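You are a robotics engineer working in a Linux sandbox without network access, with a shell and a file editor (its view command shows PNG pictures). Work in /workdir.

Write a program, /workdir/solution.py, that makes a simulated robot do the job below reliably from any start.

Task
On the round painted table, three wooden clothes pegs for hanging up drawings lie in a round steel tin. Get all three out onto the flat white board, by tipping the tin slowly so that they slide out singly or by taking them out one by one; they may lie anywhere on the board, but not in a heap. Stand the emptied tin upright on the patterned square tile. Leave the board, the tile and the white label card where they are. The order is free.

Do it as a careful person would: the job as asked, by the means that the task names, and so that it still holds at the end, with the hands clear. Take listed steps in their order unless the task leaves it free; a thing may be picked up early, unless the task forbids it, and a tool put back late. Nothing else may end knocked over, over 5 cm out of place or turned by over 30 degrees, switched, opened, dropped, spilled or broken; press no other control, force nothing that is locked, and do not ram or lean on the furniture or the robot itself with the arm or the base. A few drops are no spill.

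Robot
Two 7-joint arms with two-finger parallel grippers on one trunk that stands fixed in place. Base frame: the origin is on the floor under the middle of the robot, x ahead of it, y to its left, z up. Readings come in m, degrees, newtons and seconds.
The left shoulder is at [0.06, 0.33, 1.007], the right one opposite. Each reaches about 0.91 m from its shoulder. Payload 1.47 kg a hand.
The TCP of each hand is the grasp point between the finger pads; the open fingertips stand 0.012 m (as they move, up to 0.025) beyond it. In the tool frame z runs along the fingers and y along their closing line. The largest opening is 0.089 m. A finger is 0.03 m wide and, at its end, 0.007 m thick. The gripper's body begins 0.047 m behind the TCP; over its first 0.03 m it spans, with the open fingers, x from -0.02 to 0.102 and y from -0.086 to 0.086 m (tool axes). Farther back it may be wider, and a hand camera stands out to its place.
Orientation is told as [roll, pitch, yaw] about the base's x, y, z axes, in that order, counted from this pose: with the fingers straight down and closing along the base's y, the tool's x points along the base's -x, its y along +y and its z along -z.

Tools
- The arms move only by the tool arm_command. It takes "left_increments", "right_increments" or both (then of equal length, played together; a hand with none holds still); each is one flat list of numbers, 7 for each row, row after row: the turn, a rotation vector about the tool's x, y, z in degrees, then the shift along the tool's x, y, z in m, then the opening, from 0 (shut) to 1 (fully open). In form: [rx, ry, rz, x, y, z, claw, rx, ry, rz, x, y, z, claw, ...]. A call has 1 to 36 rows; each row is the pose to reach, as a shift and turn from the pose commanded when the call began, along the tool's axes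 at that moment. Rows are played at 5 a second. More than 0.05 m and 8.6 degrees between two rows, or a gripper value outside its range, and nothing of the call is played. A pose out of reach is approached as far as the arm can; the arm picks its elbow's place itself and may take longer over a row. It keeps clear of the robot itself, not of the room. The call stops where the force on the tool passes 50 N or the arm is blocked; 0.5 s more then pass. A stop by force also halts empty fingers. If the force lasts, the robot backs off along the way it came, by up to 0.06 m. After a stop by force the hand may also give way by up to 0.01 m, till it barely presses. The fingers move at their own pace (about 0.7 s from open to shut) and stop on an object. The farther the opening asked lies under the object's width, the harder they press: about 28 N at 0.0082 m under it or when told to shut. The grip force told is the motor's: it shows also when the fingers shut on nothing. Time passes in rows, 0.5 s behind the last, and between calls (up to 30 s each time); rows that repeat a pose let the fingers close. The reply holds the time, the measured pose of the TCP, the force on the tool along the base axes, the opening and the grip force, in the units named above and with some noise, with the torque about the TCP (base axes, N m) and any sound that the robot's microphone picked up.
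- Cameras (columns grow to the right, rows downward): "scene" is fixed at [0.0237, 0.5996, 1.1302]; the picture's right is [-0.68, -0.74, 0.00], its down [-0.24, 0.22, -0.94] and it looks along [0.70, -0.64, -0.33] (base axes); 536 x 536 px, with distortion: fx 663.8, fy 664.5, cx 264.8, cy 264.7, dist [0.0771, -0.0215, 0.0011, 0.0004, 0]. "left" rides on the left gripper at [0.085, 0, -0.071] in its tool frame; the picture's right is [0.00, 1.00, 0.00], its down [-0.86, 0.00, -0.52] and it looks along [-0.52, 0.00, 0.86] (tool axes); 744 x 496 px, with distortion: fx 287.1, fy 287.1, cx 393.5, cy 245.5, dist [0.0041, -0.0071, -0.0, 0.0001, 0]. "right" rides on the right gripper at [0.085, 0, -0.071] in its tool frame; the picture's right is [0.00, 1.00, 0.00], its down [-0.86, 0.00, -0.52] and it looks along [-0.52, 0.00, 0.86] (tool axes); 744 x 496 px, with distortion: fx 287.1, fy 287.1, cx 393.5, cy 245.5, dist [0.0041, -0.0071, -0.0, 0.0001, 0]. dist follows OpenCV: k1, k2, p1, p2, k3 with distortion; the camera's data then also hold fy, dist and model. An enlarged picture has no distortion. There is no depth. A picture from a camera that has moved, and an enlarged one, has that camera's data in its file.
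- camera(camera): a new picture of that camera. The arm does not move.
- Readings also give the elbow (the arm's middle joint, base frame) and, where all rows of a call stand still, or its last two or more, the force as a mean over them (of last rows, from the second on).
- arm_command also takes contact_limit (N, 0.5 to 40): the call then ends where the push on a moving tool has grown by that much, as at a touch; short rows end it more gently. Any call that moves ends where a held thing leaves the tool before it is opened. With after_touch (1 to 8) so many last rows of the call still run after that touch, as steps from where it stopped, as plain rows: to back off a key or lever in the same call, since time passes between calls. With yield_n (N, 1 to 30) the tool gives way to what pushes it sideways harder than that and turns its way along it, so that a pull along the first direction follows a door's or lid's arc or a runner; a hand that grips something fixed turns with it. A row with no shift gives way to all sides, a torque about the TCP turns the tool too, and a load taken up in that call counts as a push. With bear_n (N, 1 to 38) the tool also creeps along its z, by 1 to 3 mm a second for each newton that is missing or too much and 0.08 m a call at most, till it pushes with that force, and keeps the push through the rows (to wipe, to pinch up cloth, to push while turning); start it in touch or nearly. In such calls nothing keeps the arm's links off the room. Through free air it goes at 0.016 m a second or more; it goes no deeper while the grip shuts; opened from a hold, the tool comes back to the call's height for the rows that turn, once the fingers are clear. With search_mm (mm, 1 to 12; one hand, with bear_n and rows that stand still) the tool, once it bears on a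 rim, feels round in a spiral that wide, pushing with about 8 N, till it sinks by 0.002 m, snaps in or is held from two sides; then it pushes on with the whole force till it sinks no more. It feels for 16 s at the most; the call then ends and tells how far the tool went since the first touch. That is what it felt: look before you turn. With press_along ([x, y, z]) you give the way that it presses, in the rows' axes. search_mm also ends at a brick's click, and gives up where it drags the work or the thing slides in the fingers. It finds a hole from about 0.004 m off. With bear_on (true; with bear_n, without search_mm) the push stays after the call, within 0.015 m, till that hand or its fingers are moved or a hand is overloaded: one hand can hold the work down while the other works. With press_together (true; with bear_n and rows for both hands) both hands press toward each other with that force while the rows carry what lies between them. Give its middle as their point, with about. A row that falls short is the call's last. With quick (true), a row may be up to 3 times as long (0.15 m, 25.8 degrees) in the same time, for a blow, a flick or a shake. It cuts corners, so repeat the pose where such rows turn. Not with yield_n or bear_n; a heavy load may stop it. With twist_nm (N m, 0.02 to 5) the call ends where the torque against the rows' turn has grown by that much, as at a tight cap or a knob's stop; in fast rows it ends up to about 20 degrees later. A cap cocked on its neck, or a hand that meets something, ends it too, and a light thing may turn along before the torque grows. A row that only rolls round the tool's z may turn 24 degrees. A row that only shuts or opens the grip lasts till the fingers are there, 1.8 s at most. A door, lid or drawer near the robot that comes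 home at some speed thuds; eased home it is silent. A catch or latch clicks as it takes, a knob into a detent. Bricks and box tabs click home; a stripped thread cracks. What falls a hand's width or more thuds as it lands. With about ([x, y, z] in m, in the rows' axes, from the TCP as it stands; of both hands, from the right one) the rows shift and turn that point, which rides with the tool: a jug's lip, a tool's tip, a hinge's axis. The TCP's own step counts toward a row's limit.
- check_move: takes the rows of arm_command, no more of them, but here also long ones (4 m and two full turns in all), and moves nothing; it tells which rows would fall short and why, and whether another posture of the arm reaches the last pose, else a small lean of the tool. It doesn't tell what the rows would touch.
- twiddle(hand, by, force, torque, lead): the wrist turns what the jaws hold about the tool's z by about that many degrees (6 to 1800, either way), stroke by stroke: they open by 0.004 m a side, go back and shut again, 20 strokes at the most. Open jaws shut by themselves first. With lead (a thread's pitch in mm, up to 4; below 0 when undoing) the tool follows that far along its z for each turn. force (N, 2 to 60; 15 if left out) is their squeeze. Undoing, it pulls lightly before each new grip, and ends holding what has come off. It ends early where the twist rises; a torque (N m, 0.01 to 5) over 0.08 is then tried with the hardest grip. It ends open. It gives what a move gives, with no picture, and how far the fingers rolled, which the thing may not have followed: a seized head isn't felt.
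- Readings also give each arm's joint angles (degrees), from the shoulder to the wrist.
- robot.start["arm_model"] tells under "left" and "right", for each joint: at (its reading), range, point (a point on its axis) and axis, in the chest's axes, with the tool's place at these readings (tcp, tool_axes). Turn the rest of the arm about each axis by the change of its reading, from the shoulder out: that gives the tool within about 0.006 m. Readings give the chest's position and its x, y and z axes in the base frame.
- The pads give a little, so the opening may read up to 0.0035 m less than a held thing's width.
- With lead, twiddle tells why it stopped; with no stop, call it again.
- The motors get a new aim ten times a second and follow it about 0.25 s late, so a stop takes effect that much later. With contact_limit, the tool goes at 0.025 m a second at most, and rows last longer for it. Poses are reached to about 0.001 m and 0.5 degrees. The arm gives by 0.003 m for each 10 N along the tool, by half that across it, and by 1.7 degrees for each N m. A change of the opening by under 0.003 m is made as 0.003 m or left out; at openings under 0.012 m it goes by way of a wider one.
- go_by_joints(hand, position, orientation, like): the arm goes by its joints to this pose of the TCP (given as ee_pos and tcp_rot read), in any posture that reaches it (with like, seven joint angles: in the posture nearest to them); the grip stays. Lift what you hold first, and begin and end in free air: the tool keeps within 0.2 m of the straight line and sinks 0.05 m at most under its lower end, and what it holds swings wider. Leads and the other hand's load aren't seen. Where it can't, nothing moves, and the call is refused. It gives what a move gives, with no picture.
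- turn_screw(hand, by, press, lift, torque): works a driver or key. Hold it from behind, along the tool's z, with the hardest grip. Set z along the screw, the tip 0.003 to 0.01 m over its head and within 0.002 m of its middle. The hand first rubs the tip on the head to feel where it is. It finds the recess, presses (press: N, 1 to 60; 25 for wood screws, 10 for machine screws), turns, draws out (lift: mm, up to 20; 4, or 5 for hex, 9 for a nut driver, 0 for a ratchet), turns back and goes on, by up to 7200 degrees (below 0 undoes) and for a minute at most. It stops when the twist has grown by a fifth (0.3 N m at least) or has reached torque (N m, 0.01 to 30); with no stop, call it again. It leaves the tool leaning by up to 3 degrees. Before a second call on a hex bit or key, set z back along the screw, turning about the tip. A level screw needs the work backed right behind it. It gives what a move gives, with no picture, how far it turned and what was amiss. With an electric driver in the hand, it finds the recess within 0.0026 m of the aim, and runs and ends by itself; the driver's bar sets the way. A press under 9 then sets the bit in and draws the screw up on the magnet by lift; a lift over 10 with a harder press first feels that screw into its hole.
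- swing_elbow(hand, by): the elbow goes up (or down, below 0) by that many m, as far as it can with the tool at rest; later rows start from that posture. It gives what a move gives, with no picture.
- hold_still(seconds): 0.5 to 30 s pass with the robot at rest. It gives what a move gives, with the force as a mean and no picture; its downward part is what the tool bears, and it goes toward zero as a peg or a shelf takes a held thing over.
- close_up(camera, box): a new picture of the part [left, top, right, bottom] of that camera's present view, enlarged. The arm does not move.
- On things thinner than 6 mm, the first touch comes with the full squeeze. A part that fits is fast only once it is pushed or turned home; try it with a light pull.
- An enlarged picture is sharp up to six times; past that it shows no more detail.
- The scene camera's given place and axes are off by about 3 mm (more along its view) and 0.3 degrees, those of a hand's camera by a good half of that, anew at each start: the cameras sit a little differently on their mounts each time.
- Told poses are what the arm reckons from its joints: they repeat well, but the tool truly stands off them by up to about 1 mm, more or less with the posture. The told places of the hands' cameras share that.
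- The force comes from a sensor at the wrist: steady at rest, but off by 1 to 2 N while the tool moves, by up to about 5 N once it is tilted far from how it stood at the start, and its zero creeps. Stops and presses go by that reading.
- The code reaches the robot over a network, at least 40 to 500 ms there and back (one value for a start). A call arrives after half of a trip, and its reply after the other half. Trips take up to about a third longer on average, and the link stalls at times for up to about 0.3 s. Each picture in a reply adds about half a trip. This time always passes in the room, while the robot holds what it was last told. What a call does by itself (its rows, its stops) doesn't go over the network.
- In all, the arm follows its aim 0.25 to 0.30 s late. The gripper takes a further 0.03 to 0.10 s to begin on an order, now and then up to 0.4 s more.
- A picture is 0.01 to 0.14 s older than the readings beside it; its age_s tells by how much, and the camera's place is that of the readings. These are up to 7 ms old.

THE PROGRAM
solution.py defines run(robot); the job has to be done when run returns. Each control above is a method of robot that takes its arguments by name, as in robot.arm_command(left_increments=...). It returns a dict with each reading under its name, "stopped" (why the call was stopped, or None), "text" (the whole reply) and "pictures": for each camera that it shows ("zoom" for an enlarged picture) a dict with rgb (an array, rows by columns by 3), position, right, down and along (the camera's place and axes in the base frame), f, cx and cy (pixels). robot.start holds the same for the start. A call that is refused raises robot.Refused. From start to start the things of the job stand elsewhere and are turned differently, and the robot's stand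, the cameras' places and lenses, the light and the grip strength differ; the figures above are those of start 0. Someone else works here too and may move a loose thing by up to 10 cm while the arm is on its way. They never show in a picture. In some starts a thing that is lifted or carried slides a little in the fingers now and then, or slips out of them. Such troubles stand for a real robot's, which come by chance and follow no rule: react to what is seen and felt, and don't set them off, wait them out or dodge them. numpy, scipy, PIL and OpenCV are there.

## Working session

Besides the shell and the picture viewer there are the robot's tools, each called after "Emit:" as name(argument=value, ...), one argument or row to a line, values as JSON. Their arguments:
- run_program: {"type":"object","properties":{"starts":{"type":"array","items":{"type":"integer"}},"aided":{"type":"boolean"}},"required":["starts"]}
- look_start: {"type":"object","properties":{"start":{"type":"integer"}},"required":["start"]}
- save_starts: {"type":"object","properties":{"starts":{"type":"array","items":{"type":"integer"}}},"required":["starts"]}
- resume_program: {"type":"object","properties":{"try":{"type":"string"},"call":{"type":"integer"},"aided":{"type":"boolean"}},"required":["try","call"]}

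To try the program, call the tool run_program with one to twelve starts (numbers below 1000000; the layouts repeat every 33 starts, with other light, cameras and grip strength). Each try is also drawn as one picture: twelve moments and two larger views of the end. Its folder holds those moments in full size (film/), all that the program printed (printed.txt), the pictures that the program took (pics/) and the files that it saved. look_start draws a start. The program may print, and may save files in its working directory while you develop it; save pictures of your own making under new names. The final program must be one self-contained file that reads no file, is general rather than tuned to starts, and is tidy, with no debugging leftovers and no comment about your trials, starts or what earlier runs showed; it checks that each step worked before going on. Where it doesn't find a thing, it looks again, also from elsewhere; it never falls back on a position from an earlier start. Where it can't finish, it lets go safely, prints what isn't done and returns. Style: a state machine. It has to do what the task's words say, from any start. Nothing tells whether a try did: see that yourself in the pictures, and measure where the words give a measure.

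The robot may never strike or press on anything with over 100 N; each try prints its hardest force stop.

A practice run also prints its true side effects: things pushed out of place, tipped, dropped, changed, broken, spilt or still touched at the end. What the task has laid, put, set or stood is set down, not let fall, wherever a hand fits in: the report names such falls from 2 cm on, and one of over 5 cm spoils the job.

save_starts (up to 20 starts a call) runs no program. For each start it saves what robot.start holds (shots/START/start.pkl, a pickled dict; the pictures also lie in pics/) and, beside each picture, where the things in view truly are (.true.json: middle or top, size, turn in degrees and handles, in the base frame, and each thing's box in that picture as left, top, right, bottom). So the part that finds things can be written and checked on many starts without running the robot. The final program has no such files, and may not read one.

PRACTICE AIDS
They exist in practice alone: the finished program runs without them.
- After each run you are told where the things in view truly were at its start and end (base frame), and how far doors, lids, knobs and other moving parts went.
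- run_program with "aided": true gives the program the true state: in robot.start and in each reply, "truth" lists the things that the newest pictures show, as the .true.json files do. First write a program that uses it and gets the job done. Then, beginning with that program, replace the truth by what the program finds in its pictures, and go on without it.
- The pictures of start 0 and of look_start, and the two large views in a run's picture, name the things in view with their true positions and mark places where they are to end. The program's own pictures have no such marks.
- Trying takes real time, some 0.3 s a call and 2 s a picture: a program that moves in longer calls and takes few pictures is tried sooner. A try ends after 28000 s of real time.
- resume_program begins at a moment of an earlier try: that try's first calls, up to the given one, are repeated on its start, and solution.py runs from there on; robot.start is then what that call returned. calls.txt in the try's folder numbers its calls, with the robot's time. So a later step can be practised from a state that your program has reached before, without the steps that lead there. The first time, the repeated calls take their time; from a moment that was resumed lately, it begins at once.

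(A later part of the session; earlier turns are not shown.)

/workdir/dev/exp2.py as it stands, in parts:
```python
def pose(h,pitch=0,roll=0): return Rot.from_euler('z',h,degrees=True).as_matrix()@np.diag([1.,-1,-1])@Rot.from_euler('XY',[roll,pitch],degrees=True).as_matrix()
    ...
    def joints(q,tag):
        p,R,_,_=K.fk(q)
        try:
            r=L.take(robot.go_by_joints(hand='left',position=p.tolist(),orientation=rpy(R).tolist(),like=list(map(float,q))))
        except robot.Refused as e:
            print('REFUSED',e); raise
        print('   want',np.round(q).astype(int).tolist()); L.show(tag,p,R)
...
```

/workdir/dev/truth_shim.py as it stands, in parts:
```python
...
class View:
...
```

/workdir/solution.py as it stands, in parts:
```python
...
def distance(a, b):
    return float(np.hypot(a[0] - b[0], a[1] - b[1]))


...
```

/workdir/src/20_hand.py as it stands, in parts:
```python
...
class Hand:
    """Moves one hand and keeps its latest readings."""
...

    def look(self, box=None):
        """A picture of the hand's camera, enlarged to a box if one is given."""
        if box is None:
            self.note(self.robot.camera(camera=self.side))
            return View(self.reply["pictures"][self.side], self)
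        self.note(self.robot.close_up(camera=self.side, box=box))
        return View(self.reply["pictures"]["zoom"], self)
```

```bash
cd /workdir; cat src/40_plan.py src/50_job.py; cat dev/truth_shim.py dev/log_shim.py
```

```text
# ---------------------------------------------------------------- planning

@dataclass(eq=False)
class Scene:
    """Where the things were last seen."""
    table: np.ndarray = None
    board: Block = None
    tile: Block = None
    tin: Tin = None
    pegs: tuple = ()

    @property
    def travel_height(self):
        """The lowest height at which fingers or a held peg pass over everything."""
        return self.tin.top + 0.012

    def is_laid(self, peg):
        """Whether a peg lies well on the board and on no other peg."""
        apart = all(other.gap(peg.outline()).min() > -0.002 for other in self.pegs if other is not peg)
        return apart and self.board.gap(peg.outline()).max() < -0.003

    def tin_is_stood(self):
        return self.tile is not None and distance(self.tin.centre, self.tile.centre) < 0.014


def finger_points(pose, opening):
    """Points on the outside of both fingers."""
    local = [(x * FINGER_WIDTH / 2, side * (opening / 2 + y), -up)
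             for side in (-1, 1) for x in (-1, -0.5, 0, 0.5, 1)
             for up, y in ((0.0, 0.0), *FINGER_PROFILE)]
    return pose.tip + np.array(local) @ pose.axes.T


def room_for_fingers(scene, peg, points):
    """The least gap between finger points that come straight down and all but the peg."""
    gaps = [0.05]
    for block in (scene.board, scene.tile, *scene.pegs):
        if block is not None and block is not peg and block.top > peg.foot + 0.002:
            gaps += list(block.gap(points[points[:, 2] < block.top + 0.002]))
    tin = scene.tin
    low = points[points[:, 2] < tin.top + 0.003]
    radii = np.linalg.norm(low[:, :2] - tin.centre, axis=1)
    wall = tin.radius(low[:, 2]) - radii if tin.holds(peg.centre) else radii - TIN_RIM_RADIUS
    return min(gaps + list(wall - TIN_WALL / 2))


def plan_peg_grip(scene, arm, peg, pitch):
    """The grip on a peg that leaves the fingers most room: its pose, opening and room."""
    heading = nearest_turn(peg.yaw, arm.azimuth(peg.centre), 180)
    best = None
    for roll, along in product((0, -10, 10), (0, -0.008, 0.008, -0.016, 0.016, -0.023, 0.023)):
        pose = Pose(np.array([*(peg.centre + along * unit(heading)), peg.foot]), heading, pitch, roll)
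        for left, right in product((0.002, 0.0035, 0.006), repeat=2):
            opening = PEG_SIZE[1] + left + right
            grip = pose.shifted((left - right) / 2 * unit(heading + 90))
            points = finger_points(grip, opening)
            rise = (peg.foot - points[:, 2].min()) * UP
            room = min(room_for_fingers(scene, peg, points + rise), left, right)
            merit = room + 0.05 * (left + right) - 0.1 * abs(along) - 0.00015 * abs(roll)
            if best is None or merit > best[0]:
                best = merit, grip.shifted(rise), opening, room
    return best[1:]


def plan_peg_place(scene, arm, lying, to_come):
    """A free place on the board for the next peg, leaving the nearer ones for those to come."""
    board = scene.board
    yaw = min((nearest_turn(board.yaw + turn, arm.azimuth(board.centre), 180) for turn in (0, 90)),
              key=lambda angle: abs(angle - arm.azimuth(board.centre)))
    steps = [np.arange(-side / 2, side / 2, 0.004) for side in board.size[:2]]
    centres = board.centre + np.array(list(product(*steps))) @ board.frame
    outlines = centres[:, None] + Block(np.zeros(2), yaw, PEG_SIZE).outline()
    cost = np.linalg.norm(centres - arm.shoulder, axis=1)
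    cost += 20 * np.maximum(0.020 + board.gap(outlines).max(axis=1), 0)
    cost += 20 * np.maximum(TIN_RIM_RADIUS + 0.03 - np.linalg.norm(outlines - scene.tin.centre, axis=2).min(axis=1), 0)
    for peg in lying:
        cost += 20 * np.maximum(0.019 - peg.gap(outlines).min(axis=1), 0)
    for _ in range(to_come + 1):
        place = Block(centres[cost.argmin()], yaw, PEG_SIZE, board.top)
        cost += 20 * np.maximum(0.023 - place.gap(outlines).min(axis=1), 0)
    return place


def carried_to(grip, peg, place):
    """The pose in which a peg that was taken with a grip lies at a place."""
    held = replace(peg, yaw=grip.heading)
    offset = held.frame @ (grip.tip[:2] - peg.centre)
    tip = np.array([*(place.centre + offset @ place.frame), grip.tip[2] - peg.foot + place.foot])
    return replace(grip, tip=tip, heading=place.yaw)


def rim_pinch(arm, tin, turn, pitch):
    """A pinch of the tin's wall near the shoulder, with the hand turned toward the robot's middle."""
    depth, side, lean = 0.028, -arm.inward, np.radians(pitch)
    heading = arm.azimuth(tin.centre) + arm.inward * turn
    ahead = (depth + FINGER_WIDTH / 2 * np.sin(lean)) * np.tan(lean) / 2
    across = tin.radius(tin.top - depth) - 0.001
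    tip = tin.centre + ahead * unit(heading) - side * across * unit(heading + 90)
    return Pose(np.array([*tip, tin.top - depth]), heading, pitch, side * TIN_FLARE)


def plan_tin_pinch(scene, arm):
    """The most upright pinch that reaches both the tin and the tile: its turn and pitch, or None."""
    stood = Tin(scene.tile.centre, scene.tile.top)
    for style in ((90, 0), (55, 15), (45, 30), (40, 40)):
        pinches = [rim_pinch(arm, tin, *style) for tin in (scene.tin, stood)]
        if arm.reaches(*pinches, *(pinch.shifted(0.05 * UP) for pinch in pinches)):
            return style
    return None


def survey_pose(arm, table, number):
    """A pose in which the camera has the whole table in view; each number gives another."""
    aside, nearer, height = ((0, 0.12, 0.50), (0.12, 0.18, 0.46), (-0.06, 0.04, 0.48), (0.07, 0.24, 0.42))[number % 4]
    azimuth = arm.azimuth(table)
    out = max(distance(table, arm.shoulder) - nearer, 0.46)
    camera = arm.shoulder + out * unit(azimuth) + arm.inward * aside * unit(azimuth + 90)
    heading = arm.azimuth(camera)
    pitch = 16 + np.degrees(np.arctan2((table - camera) @ unit(heading), height))
    axes = Pose(np.zeros(3), heading, pitch).axes
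    return Pose.of_tool(np.array([*camera, TABLE_TOP + height]) - axes @ CAMERA_IN_TOOL, axes, heading)


# ---------------------------------------------------------------- the state machine

class Job:
    """Each state is a method that does one step and returns the next state."""
    MOST_SURVEYS, MOST_BLIND_SURVEYS = 30, 4
    RAISED = TABLE_TOP + 0.38

    def __init__(self, robot):
        self.robot = robot
        self.hands = [Hand(robot, side) for side in ("left", "right")]
        self.hand = None
        self.scene = Scene()
        self.surveys = self.blind_surveys = 0
        self.peg = self.grip = self.pinch_style = None

    def run(self):
        state = self.get_ready
        while state:
            try:
                state = state()
            except Setback as setback:
                print(f"{state.__name__}: {setback}")
                state = self.get_clear

    # -- getting ready

    def get_ready(self):
        views = [View(self.robot.start["pictures"][hand.side], hand) for hand in self.hands]
        self.scene.table = find_table(views)
        tin = find_tin(views, self.scene.table, TABLE_RADIUS)
        for hand in self.hands:
            hand.move(hand.aim.at_height(self.RAISED))
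        self.hand = min(self.hands, key=lambda hand: distance(hand.arm.shoulder, tin.centre))
        return self.take_over

    def take_over(self):
        idle = next(hand for hand in self.hands if hand is not self.hand)
        idle.swing([0, -40, 0, 122, 0, 98, idle.joints[6]])
        hand = self.hand
        swing, twist = hand.arm.swing_sign * hand.arm.azimuth(self.scene.table), hand.joints[2]
        hand.swing([swing - twist, 0, twist, 90, 0, 90, hand.joints[6]])
        hand.swing(hand.arm.posture(survey_pose(hand.arm, self.scene.table, 0)))
        return self.survey

    # -- looking and choosing

    def survey(self):
        hand, scene = self.hand, self.scene
        self.surveys += 1
        pose = survey_pose(hand.arm, scene.table, self.blind_surveys)
        hand.move(pose, opening=FULL_OPENING)
        posture = hand.arm.posture(pose)
        if posture is not None and np.abs(hand.joints - posture).max() > 12:
            hand.swing(posture)
        view = hand.look([220, 0, 570, 340])
        scene.table = find_table([view])
        scene.board = find_block(view, BOARD_SIZE, scene.table, TABLE_RADIUS)
        scene.tile = find_block(view, TILE_SIZE, scene.table, TABLE_RADIUS)
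        scene.tin = find_tin([view], scene.table, TABLE_RADIUS)
        scene.pegs = find_pegs(view, scene, scene.table, TABLE_RADIUS)
        if self.surveys > 12:
            return None
        loose = [peg for peg in scene.pegs if not scene.is_laid(peg)]
        if loose:
            self.peg = min(loose, key=lambda peg: distance(peg.centre, scene.board.centre))
            return self.pick_peg
        if not scene.tin_is_stood():
            return self.pick_tin
        print("Done.")
        return None

    # -- pegs

    def plan_peg(self):
        scene, arm = self.scene, self.hand.arm
        lying = [peg for peg in scene.pegs if peg is not self.peg and scene.board.gap(peg.centre) < 0.01]
        place = plan_peg_place(scene, arm, lying, max(PEG_COUNT - len(lying) - 1, 0))
        for pitch in (0, 12, 24):
            grip, opening, room = plan_peg_grip(scene, arm, self.peg, pitch)
            if arm.reaches(grip, carried_to(grip, self.peg, place)):
                print('plan', pitch, grip, opening, room, place)
                return grip, opening, place
        raise Setback("the peg is out of reach")

    def pick_peg(self):
        hand, scene = self.hand, self.scene
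        grip, opening, self.place = self.plan_peg()
        for _ in range(3):
            above = grip
            hand.move(above.at_height(scene.travel_height + 0.03))
            view = hand.look()
            scene.tin = find_tin([view], scene.tin.centre, 0.12)
            scene.pegs = find_pegs(view, scene, self.peg.centre, 0.15)
            self.peg = min(scene.pegs, key=lambda peg: distance(peg.centre, self.peg.centre))
            grip, opening, self.place = self.plan_peg()
            if distance(grip.tip, above.tip) < 0.02 and abs(grip.heading - above.heading) < 15:
                break
        hand.move(grip.at_height(scene.travel_height), opening=opening)
        hand.lower(grip.tip[2] - 0.003, self.peg.top + 0.003, push=3)
        if hand.pose.tip[2] > grip.tip[2] + 0.005:
            raise Setback("the fingers met something above the peg's foot")
        hand.aim = hand.aim
        hand.fingers(0.0)
        if not 0.008 < hand.opening < 0.016:
            raise Setback("the fingers did not shut on one peg")
        self.grip = hand.aim
        hand.move(self.grip.at_height(scene.travel_height), speed=0.1)
        return self.lay_peg

    def lay_peg(self):
        hand, scene = self.hand, self.scene
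        goal = carried_to(self.grip, self.peg, self.place)
        hand.move(goal.at_height(scene.travel_height), speed=0.12)
        view = hand.look()
        scene.board = find_block(view, BOARD_SIZE, scene.board.centre, 0.12)
        hand.lower(goal.tip[2] - 0.004, goal.tip[2] + 0.006, push=2.5)
        print('set at', hand.pose.tip[2] - goal.tip[2])
        hand.fingers(0.024)
        hand.move(goal.at_height(scene.travel_height + 0.01))
        return self.survey

    # -- the tin

    def pick_tin(self):
        hand, scene = self.hand, self.scene
        for _ in range(3):
            self.pinch_style = plan_tin_pinch(scene, hand.arm)
            above = rim_pinch(hand.arm, scene.tin, *self.pinch_style)
            hand.move(above.at_height(scene.travel_height + 0.06))
            scene.tin = find_tin([hand.look()], scene.tin.centre, 0.12)
            pinch = rim_pinch(hand.arm, scene.tin, *self.pinch_style)
            if distance(pinch.tip, above.tip) < 0.02:
                break
        print('pinch', self.pinch_style)
        hand.move(pinch.at_height(scene.travel_height), opening=0.03)
        empty = hand.load()
        if hand.lower(pinch.tip[2], pinch.tip[2], push=4):
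            raise Setback("the fingers met the tin")
        hand.fingers(0.0)
        if not 0.002 < hand.opening < 0.014:
            raise Setback("the fingers did not shut on the wall")
        hand.move(pinch.shifted(0.024 * UP), speed=0.05)
        print('weight', hand.load() - empty)
        return self.stand_tin

    def stand_tin(self):
        hand, scene = self.hand, self.scene
        scene.tin = find_tin([hand.look()], scene.tin.centre, 0.03)
        goal = rim_pinch(hand.arm, Tin(scene.tile.centre, scene.tile.top), *self.pinch_style)
        hand.move(goal.at_height(hand.aim.tip[2]), speed=0.08)
        scene.tin = find_tin([hand.look()], scene.tile.centre, 0.03)
        hand.lower(goal.tip[2] - 0.005, goal.tip[2] + 0.008, push=3)
        print('set at', hand.pose.tip[2] - goal.tip[2])
        hand.fingers(0.028)
        hand.move(goal.at_height(scene.tile.top + TIN_HEIGHT + 0.015))
        return self.survey

    def get_clear(self):
        hand = self.hand
        hand.fingers(0.024)
        hand.move(hand.aim.at_height(max(hand.aim.tip[2], TABLE_TOP + 0.09)))
        return self.survey


def run(robot):
    Job(robot).run()


# ---- truth in place of vision
class View:
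    count=0
    def __init__(self,picture,hand):
        import pickle,inspect
        self.truth=hand.reply['truth']; View.count+=1
        tag=[f.function for f in inspect.stack()[1:3]]
        pickle.dump(dict(picture={k:v for k,v in picture.items() if k!='rgb'},png=cv2.imencode('.png',picture['rgb'])[1],truth=self.truth,tcp=hand.pose.tcp,axes=hand.pose.axes,opening=hand.opening,tag=tag[1],side=hand.side),open(f'view{View.count:03d}.pkl','wb'))
        print('VIEW',View.count,tag[1],hand.reply['time'],[(t['name'][:3],t['centre'],t['yaw'],t['tilt']) for t in self.truth if t['name'].split()[-1] in('peg','bath','tile','panel','label')])
_last={}
def _get(views,name):
    f=[t for v in views for t in v.truth if t['name']==name]
    if f: _last[name]=f[0]
    return _last[name]
def find_table(views):
    if 'table' not in _last:
        b=_get(views,'primed panel'); a=b['yaw']-180
        _last['table']=np.array(b['centre'][:2])+.065*unit(a)+.1*unit(a+90)
    return _last['table']
def find_tin(views,near,within):
    t=_get(views,'ultrasonic bath'); return Tin(np.array(t['centre'][:2]),t['centre'][2]-.025)
def find_block(view,size,near,within):
    t=_get([view],'primed panel' if size==BOARD_SIZE else 'painted tile'); return Block(np.array(t['centre'][:2]),t['yaw'],size)
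def find_pegs(view,scene,near,within):
    p=[Block(np.array(t['centre'][:2]),t['yaw'],PEG_SIZE,t['foot_top_z'][0]) for t in view.truth if t['name']=='clothes peg']
    if within<.2: p+=[o for o in scene.pegs if scene.is_laid(o) and all(distance(o.centre,q.centre)>.01 for q in p)]
    return p


# ---- logging
_note=Hand.note
def _logged(self,reply):
    _note(self,reply)
    import inspect
    names=[f.function for f in inspect.stack()[1:5]]
    st=[n for n in names if hasattr(Job,n) and n not in('run','__init__')]
    extra=[l for l in reply['text'].split('\n') if ':' not in l or any(w in l for w in('sound','press','slid','left the'))]
    print(f"LOG {reply['time']:.1f} {self.side[0]} {st[0] if st else ''} {names[1] if names[0]=='play' else names[0]} tip={np.round(self.pose.tip,4).tolist()} hpr={np.round([self.pose.heading,self.pose.pitch,self.pose.roll],1).tolist()} q={self.joints.round(1).tolist()} F={reply[self.side+'_contact_force']} w={self.opening} g={reply[self.side+'_grip_force']} stop={(reply['stopped'] or '')[:110]} {extra}")
Hand.note=_logged
```

```bash
cd /workdir; cat dev/common.py; cat dev/room.py; cat dev/kin.py; cat dev/base.py; ls runs
```

```text
import pickle,json,numpy as np,cv2,os
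from scipy.spatial.transform import Rotation as Rot
W='/workdir'
def start(s): return pickle.load(open(f'{W}/shots/{s}/start.pkl','rb'))
def truth(s):
    th={}
    for c in ['scene','left','right']:
        for t in json.load(open(f'{W}/shots/{s}/pics/000_{c}.true.json'))['things']:
            th.setdefault((t['name'],tuple(t['centre'])),t)
    o={}
    for (n,_),t in th.items(): o.setdefault(n,[]).append(t)
    return o
def table_frame(s):
    b=truth(s)['primed panel'][0]; a=np.radians(b['yaw']-180)
    R=np.array([[np.cos(a),-np.sin(a),0],[np.sin(a),np.cos(a),0],[0,0,1]])
    c=np.array([*b['centre'][:2],0])+R@np.array([.065,.1,0])
    return c,R
def proj(p,P):
    P=np.asarray(P,float)-p['position']
    z=P@np.array(p['along']); x=P@np.array(p['right'])/z; y=P@np.array(p['down'])/z
    k1,k2,p1,p2,k3=p.get('dist',[0]*5)
    r2=np.minimum(x*x+y*y,4); g=1+k1*r2+k2*r2*r2+k3*r2**3
    xd=x*g+2*p1*x*y+p2*(r2+2*x*x); yd=y*g+p1*(r2+2*y*y)+2*p2*x*y
    u=p['f']*xd+p['cx']; v=p.get('fy',p['f'])*yd+p['cy']
    return np.where(z>0.01,u,-1e4),np.where(z>0.01,v,-1e4)
def ray(p,u,v):
    K=np.array([[p['f'],0,p['cx']],[0,p.get('fy',p['f']),p['cy']],[0,0,1]])
    x,y=cv2.undistortPoints(np.array([[[u,v]]],float),K,np.array(p.get('dist',[0]*5),float))[0,0]
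    d=x*np.array(p['right'])+y*np.array(p['down'])+np.array(p['along'])
    return np.array(p['position']),d/np.linalg.norm(d)
def ortho(p,c,half,res,z):
    g=np.arange(-half,half+1e-9,res)
    X,Y=np.meshgrid(c[0]+g,c[1]+g)
    u,v=proj(p,np.stack([X,Y,np.full_like(X,z)],-1))
    return cv2.remap(p['rgb'],u.astype('f4'),v.astype('f4'),cv2.INTER_LINEAR)
def mont(ims,cols,scale=1.0):
    ims=[cv2.resize(i,None,fx=scale,fy=scale,interpolation=cv2.INTER_AREA if scale<1 else cv2.INTER_CUBIC) for i in ims]
    ims=[np.dstack([i]*3) if i.ndim==2 else i for i in ims]
    h=max(i.shape[0] for i in ims); w=max(i.shape[1] for i in ims)
    rows=(len(ims)+cols-1)//cols
    o=np.zeros((rows*h,cols*w,3),np.uint8)
    for k,i in enumerate(ims):
        o[k//cols*h:k//cols*h+i.shape[0],k%cols*w:k%cols*w+i.shape[1]]=i
    return o
def save(path,rgb): cv2.imwrite(path,np.ascontiguousarray(rgb[:,:,::-1]))
def loadpic(path):
    p=json.load(open(path[:-4]+'.json')); p['rgb']=cv2.imread(path)[:,:,::-1].copy(); return p
def tri(obs):
    A=np.zeros((3,3));b=np.zeros(3);L=[]
    for s,cam,u,v in obs:
        c,R=table_frame(s); o,d=ray(start(s)['pictures'][cam],u,v); o=R.T@(o-c); d=R.T@d
        M=np.eye(3)-np.outer(d,d);A+=M;b+=M@o;L.append((M,o))
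    x=np.linalg.solve(A,b); return x.round(3),[float(round(np.linalg.norm(M@(x-o)),3)) for M,o in L]
# offline only: clearance of the arm to the iron rack, in the table's frame
import numpy as np
def seg_pts(a,b,n): return np.linspace(a,b,n)
RACK=[(seg_pts([-.256,.359,.6],[-.256,.359,1.04],45),.018),
      (seg_pts([-.256,.359,1.0],[.2,.359,1.0],46),.012),
      (seg_pts([-.256,.359,.95],[.2,.359,.95],46),.012),
      (seg_pts([-.256,.359,1.0],[-.256,.8,1.0],46),.012),
      (seg_pts([.19,.359,.6],[.19,.359,1.04],45),.018),
      (seg_pts([-.155,.51,.96],[-.155,.51,1.18],20),.048),
      (seg_pts([0,.59,.96],[0,.59,1.30],20),.10)]
def arm_spheres(K,q):
    p,R,P,A=K.fk(q)
    fore=P[3]+(P[4]-P[3])-A[4]*((P[4]-P[3])@A[4])
    S=[(seg_pts(P[0],P[2],8),.06),(seg_pts(P[2],P[3],2),.06),(seg_pts(P[3],fore,3),.06),(seg_pts(fore,P[4],10),.06),
       (seg_pts(P[4],P[6],4),.06),(seg_pts(P[6],p-.07*R[:,2],4),.05),
       (seg_pts(p-.06*R[:,2]-.07*R[:,1],p-.06*R[:,2]+.07*R[:,1],5),.025),
       (seg_pts(p-.05*R[:,1],p+.05*R[:,1],5),.018),
       (np.array([p+R@[.085,0,-.071]]),.03)]
    return S
def clearance(K,q,c,Rt):
    best=(9,None)
    for i,(pts,r) in enumerate(arm_spheres(K,q)):
        x=(pts-c)@Rt
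        for o,ro in RACK:
            d=np.linalg.norm(x[:,None]-o[None],axis=2).min()-r-ro
            if d<best[0]: best=(round(float(d),3),i)
    return best
class Kin:
    def __init__(s,start,side):
        m=start['arm_model'][side]
        C=np.array(start['chest axes'],float).T; o=np.array(start['chest position'],float)
        s.at=np.radians(m['at']); s.range=np.array(m['range'],float)
        s.axis=np.array(m['axis'])@C.T; s.axis/=np.linalg.norm(s.axis,axis=1)[:,None]
        s.point=np.array(m['point'])@C.T+o
        s.tcp=C@m['tcp']+o; s.R=Rot.from_matrix(C@np.array(m['tool_axes']).T).as_matrix()
        s.shoulder=s.point[0]
    def fk(s,q):
        turns=Rot.from_rotvec(s.axis*(np.radians(q)-s.at)[:,None]).as_matrix()
        R=np.eye(3);t=np.zeros(3);P=[];A=[]
        for T,p,a in zip(turns,s.point,s.axis):
            P.append(R@p+t);A.append(R@a)
            t=t+R@(p-T@p);R=R@T
        return R@s.tcp+t,R@s.R,np.array(P),np.array(A)
    def ik(s,p,R,q0,j3=0.0,iters=60):
        q=np.array(q0,float); q[2]=j3; free=[0,1,3,4,5,6]
        for _ in range(iters):
            pt,Rt,P,A=s.fk(q)
            e=np.r_[p-pt,0.3*Rot.from_matrix(R@Rt.T).as_rotvec()]
            if np.linalg.norm(e)<2e-4: return q,0.0
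            J=np.c_[np.cross(A,pt-P),0.3*A].T[:,free]
            dq=np.degrees(J.T@np.linalg.solve(J@J.T+1e-4*np.eye(6),e))
            q[free]+=dq*min(1,20/np.abs(dq).max())
        return q,np.linalg.norm(e)
import numpy as np, cv2, pickle
from scipy.spatial.transform import Rotation as Rot
DOWN=np.diag([-1.,1,-1])
def rot(rpy): return Rot.from_euler('xyz',rpy,degrees=True).as_matrix()@DOWN
def rpy(R): return Rot.from_matrix(R@DOWN).as_euler('xyz',degrees=True)
class Arm:
    def __init__(s,robot,side):
        s.robot,s.side=robot,side; s.take(robot.start); s.claw=1.0
    def take(s,r):
        s.r=r; s.p=np.array(r[s.side+'_ee_pos']); s.R=rot(r[s.side+'_tcp_rot']); s.q=np.array(r[s.side+'_joint angles'])
        return r
    def rows(s,p,R,claw,step,turn):
        d=s.R.T@(np.array(p)-s.p); w=Rot.from_matrix(s.R.T@R).as_rotvec(degrees=True)
        n=max(1,int(np.ceil(max(np.linalg.norm(d)/step,np.linalg.norm(w)/turn))))
        return [float(x) for k in range(1,n+1) for x in (*(w*k/n),*(d*k/n),claw)]
    def go(s,p,R=None,claw=None,step=0.025,turn=8,tag='',**kw):
        R=s.R if R is None else R
        if claw is not None: s.claw=claw
        rows=s.rows(p,R,s.claw*1.0,step,turn)
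        r=s.take(s.robot.arm_command(**{s.side+'_increments':rows[:36*7]},**kw))
        s.show(tag,p,R); return r
    def show(s,tag,p=None,R=None):
        r=s.r
        print(f"{tag:10s} t={r['time']:.1f} p={s.p} err={None if p is None else ((s.p-p)*1000).round(1)} q={s.q.round().astype(int).tolist()} F={r[s.side+'_contact_force']} w={r[s.side+'_gripper_width']} g={r[s.side+'_grip_force']} stop={r['stopped']}")
def things(r,name): return [t for t in r['truth'] if t['name']==name]
003_start0
004_start0
005_start12
005_start14
005_start25
005_start29
005_start4
005_start5
```

```bash
cd /workdir; for s in 29 4 12 25; do echo == $s; grep -a LOG runs/005_start$s/printed.txt | cut -c1-260; done; tail -5 runs/005_start4/printed.txt | cut -c1-400; cat runs/005_start4/calls.txt | cut -c1-200; ls runs/005_start4 runs/005_start4/pics
```

```text
== 29
LOG 0.0 l  __init__ tip=[0.4386, 0.3, 1.0148] hpr=[-180.0, 0.1, 0.1] q=[58.1, -28.3, -43.3, 123.4, -19.3, 78.8, -157.6] F=[0.0, 0.0, 0.0] w=0.0889 g=0.0 stop= []
LOG 0.0 r  __init__ tip=[0.446, -0.1228, 0.9695] hpr=[180.0, 0.0, 0.0] q=[40.0, -7.1, -11.2, 119.9, -1.5, 67.1, -150.6] F=[0.0, 0.0, 0.0] w=0.0889 g=0.0 stop= []
LOG 1.2 l get_ready move tip=[0.4379, 0.3, 1.0845] hpr=[-180.0, 0.1, 0.1] q=[58.6, -26.7, -40.8, 111.4, -17.0, 89.5, -158.9] F=[0.1, 0.0, -0.5] w=0.0889 g=0.0 stop= []
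LOG 2.8 r get_ready move tip=[0.4458, -0.1222, 1.0851] hpr=[180.0, 0.0, -0.1] q=[39.6, -7.4, -10.3, 101.3, -1.3, 85.9, -150.6] F=[0.2, -0.1, 0.0] w=0.0889 g=0.1 stop= []
LOG 4.5 r take_over swing tip=[0.3159, -0.3305, 1.117] hpr=[150.4, 0.2, -0.3] q=[2.7, -40.1, -1.8, 122.0, -0.8, 98.1, -149.2] F=[0.1, -0.2, 0.2] w=0.0889 g=0.0 stop= []
LOG 5.8 l take_over swing tip=[0.4859, 0.1273, 1.1039] hpr=[-184.1, 0.1, -0.1] q=[66.1, 0.3, -40.7, 89.9, 0.1, 90.1, -158.8] F=[-0.2, 0.0, -0.1] w=0.0889 g=0.1 stop= []
LOG 9.7 l take_over swing tip=[0.6032, 0.0733, 1.079] hpr=[-25.3, 29.4, 0.1] q=[59.5, -0.6, -34.0, 106.7, -0.8, 44.4, 0.6] F=[0.1, -0.5, -1.5] w=0.0889 g=0.1 stop= []
LOG 10.5 l survey move tip=[0.603, 0.0732, 1.0791] hpr=[-25.3, 29.4, 0.2] q=[59.5, -0.6, -34.0, 106.7, -0.8, 44.4, 0.5] F=[0.3, -0.3, -1.4] w=0.0889 g=0.0 stop= []
LOG 11.9 l survey swing tip=[0.6031, 0.0732, 1.079] hpr=[-25.3, 29.4, 0.2] q=[59.5, -0.6, -34.0, 106.7, -0.8, 44.4, 0.5] F=[0.2, -0.3, -1.5] w=0.0889 g=0.0 stop= []
== 4
LOG 0.0 l  __init__ tip=[0.5064, 0.3928, 0.9609] hpr=[180.2, 0.1, -0.0] q=[-84.5, 63.6, 110.5, 113.2, -57.5, 96.5, -144.4] F=[0.0, 0.0, 0.0] w=0.089 g=0.1 stop= []
LOG 0.0 r  __init__ tip=[0.452, -0.1009, 0.9526] hpr=[180.0, 0.0, 0.0] q=[26.0, -3.4, 4.2, 118.8, 0.3, 64.5, -149.9] F=[0.0, 0.0, 0.0] w=0.089 g=0.0 stop= []
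LOG 1.9 l get_ready move tip=[0.5056, 0.3922, 1.0851] hpr=[180.1, 0.0, 0.0] q=[-79.7, 53.4, 117.0, 94.4, -48.9, 108.6, -149.1] F=[0.1, 0.3, 0.2] w=0.089 g=0.0 stop= []
LOG 3.7 r get_ready move tip=[0.4518, -0.1015, 1.0849] hpr=[180.0, -0.1, 0.0] q=[25.7, -4.3, 4.3, 98.1, 0.3, 86.1, -150.0] F=[0.3, 0.2, -0.4] w=0.089 g=0.0 stop= []
LOG 5.9 r take_over swing tip=[0.3171, -0.3296, 1.1173] hpr=[149.9, -0.1, 0.0] q=[2.8, -39.9, -1.5, 121.9, -1.0, 97.9, -148.5] F=[0.3, 0.4, -0.1] w=0.089 g=0.0 stop= []
LOG 8.6 l take_over swing tip=[0.4929, 0.1442, 1.1046] hpr=[-172.4, -0.2, 0.1] q=[-94.9, 0.3, 118.3, 90.2, -0.3, 89.8, -149.0] F=[-0.1, 0.1, 0.1] w=0.089 g=0.0 stop= []
LOG 13.0 l take_over swing tip=[0.5505, 0.1181, 1.0781] hpr=[-23.3, 29.4, 0.1] q=[22.4, -13.2, 0.9, 120.2, 0.1, 43.6, 0.0] F=[0.7, 0.2, 0.3] w=0.089 g=0.1 stop= []
LOG 13.8 l survey move tip=[0.5506, 0.1181, 1.0783] hpr=[-23.3, 29.4, 0.1] q=[22.4, -13.2, 0.9, 120.2, 0.1, 43.6, 0.0] F=[0.5, 0.1, 0.2] w=0.089 g=0.0 stop= []
== 12
LOG 0.0 l  __init__ tip=[0.4624, -0.0227, 0.9388] hpr=[-180.0, 0.0, 0.0] q=[25.8, 13.1, 17.1, 101.7, -4.2, 65.9, -135.8] F=[0.0, 0.0, 0.0] w=0.0887 g=0.0 stop= []
LOG 0.0 r  __init__ tip=[0.4254, -0.4866, 0.9265] hpr=[-180.0, -0.1, 0.0] q=[-74.5, -19.4, 47.4, 132.5, 16.1, 61.8, 143.5] F=[0.0, 0.0, 0.0] w=0.0887 g=0.1 stop= []
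LOG 2.2 l get_ready move tip=[0.4623, -0.0228, 1.0849] hpr=[-180.0, 0.0, 0.1] q=[26.2, 13.4, 18.3, 77.2, -4.1, 90.0, -136.1] F=[0.3, 0.0, -0.2] w=0.0887 g=0.0 stop= []
LOG 4.5 r get_ready move tip=[0.4254, -0.4869, 1.0853] hpr=[-180.0, -0.1, 0.1] q=[-73.5, -21.2, 40.1, 108.6, 13.5, 87.8, 144.2] F=[0.0, -0.4, 0.1] w=0.0887 g=0.0 stop= []
LOG 7.4 l take_over swing tip=[0.3158, 0.3297, 1.1167] hpr=[-136.3, 0.0, 0.0] q=[-1.1, -40.0, 0.7, 122.0, 0.4, 98.0, -136.8] F=[0.1, 0.0, 0.0] w=0.0887 g=0.2 stop= []
LOG 9.0 r take_over swing tip=[0.5119, -0.4622, 1.1045] hpr=[-160.7, -0.1, 0.1] q=[-56.2, -0.2, 39.8, 90.2, 0.1, 89.8, 144.3] F=[-0.3, -0.1, 0.1] w=0.0887 g=0.0 stop= []
LOG 12.9 r take_over swing tip=[0.4632, -0.448, 1.0819] hpr=[-16.4, 23.2, 0.1] q=[-16.3, -31.4, 0.0, 131.1, 0.1, 57.1, -0.1] F=[-0.5, 0.1, 0.1] w=0.0887 g=0.1 stop= []
LOG 14.0 r survey move tip=[0.4633, -0.4482, 1.0818] hpr=[-16.5, 23.1, 0.1] q=[-16.4, -31.3, 0.0, 131.0, 0.1, 57.2, 0.0] F=[-0.6, -0.1, 0.1] w=0.0887 g=0.0 stop= []
== 25
LOG 0.0 l  __init__ tip=[0.4439, 0.4622, 1.016] hpr=[180.0, 0.0, 0.0] q=[-58.5, -17.6, 34.3, 119.2, 10.1, 75.6, 152.1] F=[0.0, 0.0, 0.0] w=0.0887 g=0.0 stop= []
LOG 0.0 r  __init__ tip=[0.4593, 0.055, 1.0044] hpr=[180.0, 0.0, -0.1] q=[39.9, 15.2, 4.8, 87.3, -1.2, 77.4, -135.3] F=[0.0, 0.0, 0.0] w=0.0887 g=0.0 stop= []
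LOG 1.4 l get_ready move tip=[0.4434, 0.4623, 1.085] hpr=[180.1, -0.1, 0.0] q=[-58.5, -16.7, 32.9, 107.4, 9.0, 86.7, 152.8] F=[0.2, 0.1, -0.3] w=0.0887 g=0.2 stop= []
LOG 3.0 r get_ready move tip=[0.4595, 0.0547, 1.0849] hpr=[180.0, 0.0, -0.1] q=[39.7, 17.6, 5.5, 70.9, -1.6, 91.5, -135.1] F=[-0.1, 0.2, -0.3] w=0.0887 g=0.0 stop= []
LOG 5.4 r take_over swing tip=[0.3162, -0.3302, 1.1168] hpr=[135.2, 0.0, -0.1] q=[1.5, -40.1, -0.9, 122.1, -0.5, 98.0, -134.5] F=[0.0, 0.0, 0.3] w=0.0887 g=0.1 stop= []
LOG 6.7 l take_over swing tip=[0.5076, 0.4777, 1.1047] hpr=[171.2, 0.0, 0.0] q=[-56.1, 0.1, 37.9, 90.0, -0.1, 90.0, 153.0] F=[0.2, -0.3, -0.1] w=0.0887 g=0.0 stop= []
LOG 10.7 l take_over swing tip=[0.4565, 0.4612, 1.0829] hpr=[18.2, 22.2, 0.0] q=[-18.8, -31.1, 0.4, 130.3, 0.3, 58.6, -0.3] F=[0.2, -0.1, -0.1] w=0.0887 g=0.0 stop= []
LOG 11.8 l survey move tip=[0.4567, 0.4612, 1.0829] hpr=[18.3, 22.2, 0.0] q=[-18.8, -31.0, 0.4, 130.2, 0.3, 58.6, -0.2] F=[0.1, 0.0, 0.1] w=0.0887 g=0.1 stop= []
    ~~~~~^^^^^^^^^^^^
  File "solution.py", line 215, in note
    tcp = np.array(reply[f"{self.side}_ee_pos"], float)
                   ~~~~~^^^^^^^^^^^^^^^^^^^^^^^
KeyError: 'left_ee_pos'
1 1.9 s arm_command
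2 3.7 s arm_command
3 5.9 s go_by_joints
4 8.6 s go_by_joints
5 13.0 s go_by_joints
6 13.8 s arm_command
7 13.9 s close_up
runs/005_start4:
calls.txt
film
film.png
pics
printed.txt
solution.py
view001.pkl
view002.pkl

runs/005_start4/pics:
000_left.json
000_left.png
000_right.json
000_right.png
000_scene.json
000_scene.png
009_zoom.json
009_zoom.png
```

```bash
cd /workdir; python - <<'E'
import re
p='src/20_hand.py'; s=open(p).read()
old=s[s.index("    def look(self, box=None):"):]
new='''    def look(self, box=None):
        """A picture of the hand's camera, enlarged to a box if one is given."""
        if box is None:
            return View(self.robot.camera(camera=self.side)["pictures"][self.side], self)
        return View(self.robot.close_up(camera=self.side, box=box)["pictures"]["zoom"], self)
'''
open(p,'w').write(s.replace(old,new))
p='src/40_plan.py'; s=open(p).read()
s=s.replace("out = max(distance(table, arm.shoulder) - nearer, 0.46)","out = np.clip(distance(table, arm.shoulder) - nearer, 0.46, 0.55)")
open(p,'w').write(s)
E
cat > dev/log_shim.py <<'E'


# ---- logging
_logf=open('log.txt','w')
def _log(*a):
    _logf.write(' '.join(map(str,a))+'\n'); _logf.flush()
_note=Hand.note
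def _logged(self,reply):
    _note(self,reply)
    import inspect
    names=[f.function for f in inspect.stack()[1:7]]
    st=[n for n in names if hasattr(Job,n) and n not in('run','__init__')]
    extra=[l for l in reply['text'].split('\n') if ':' not in l or any(w in l for w in('sound','press','slid','left the'))]
    _log(f"LOG {reply['time']:.1f} {self.side[0]} {st[0] if st else ''} {names[1] if names[0]=='play' else names[0]} tip={np.round(self.pose.tip,4).tolist()} hpr={np.round([self.pose.heading,self.pose.pitch,self.pose.roll],1).tolist()} q={self.joints.round().astype(int).tolist()} F={reply[self.side+'_contact_force']} w={self.opening} g={reply[self.side+'_grip_force']} stop={(reply['stopped'] or '')[:160]} {extra if reply['time']>0 else ''}")
Hand.note=_logged
_run=run
_last_reply={}
class _Spy:
    def __init__(s,robot): s._r=robot; _last_reply['r']=robot.start
    def __getattr__(s,n):
        a=getattr(s._r,n)
        if n in('camera','close_up'):
            def f(**k):
                r=a(**k); _last_reply['r']=r; return r
            return f
        return a
def run(robot): _run(_Spy(robot))
E
python - <<'E'
p='/workdir/dev/truth_shim.py'; s=open(p).read()
s=s.replace("self.truth=hand.reply['truth']","self.truth=_last_reply['r'].get('truth',[])").replace("print('VIEW'","_log('VIEW'")
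open(p,'w').write(s)
p='/workdir/src/50_job.py'; s=open(p).read()
for w in ("'plan'","'set at'","'pinch'","'weight'"): s=s.replace("print("+w,"_log("+w)
open(p,'w').write(s)
E
cat src/*.py dev/truth_shim.py dev/log_shim.py > solution.py; python -c "import ast;ast.parse(open('solution.py').read())"
```

```text
(no output)
```

Emit:
run_program(
  starts=[29],
  aided=true,
)

```text
start 29: the program ran to its end; ended at 115 s after 65 calls; force stops 0; side effects: none; picture: runs/006_start29/film.png
truly, at the start (base frame, m): clothes peg middle [0.69, 0.136, 0.714], turned -7.0 degrees; primed panel middle [0.67, -0.09, 0.711], turned 180.0 degrees; clothes peg middle [0.687, 0.11, 0.714], turned -7.0 degrees; clothes peg middle [0.693, 0.162, 0.714], turned -7.0 degrees; ultrasonic bath middle [0.69, 0.136, 0.73], turned -7.0 degrees; painted tile middle [0.861, 0.069, 0.709], turned -136.0 degrees; decorated bottle middle [0.58, 0.52, 1.087], turned -140.0 degrees
truly, at the end (base frame, m): clothes peg middle [0.626, -0.081, 0.722], turned 0.0 degrees; primed panel middle [0.67, -0.09, 0.711], turned 180.0 degrees; clothes peg middle [0.626, -0.117, 0.722], turned 0.0 degrees; clothes peg middle [0.626, -0.043, 0.722], turned 0.0 degrees; ultrasonic bath middle [0.859, 0.067, 0.738], turned -8.0 degrees
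Done.
```

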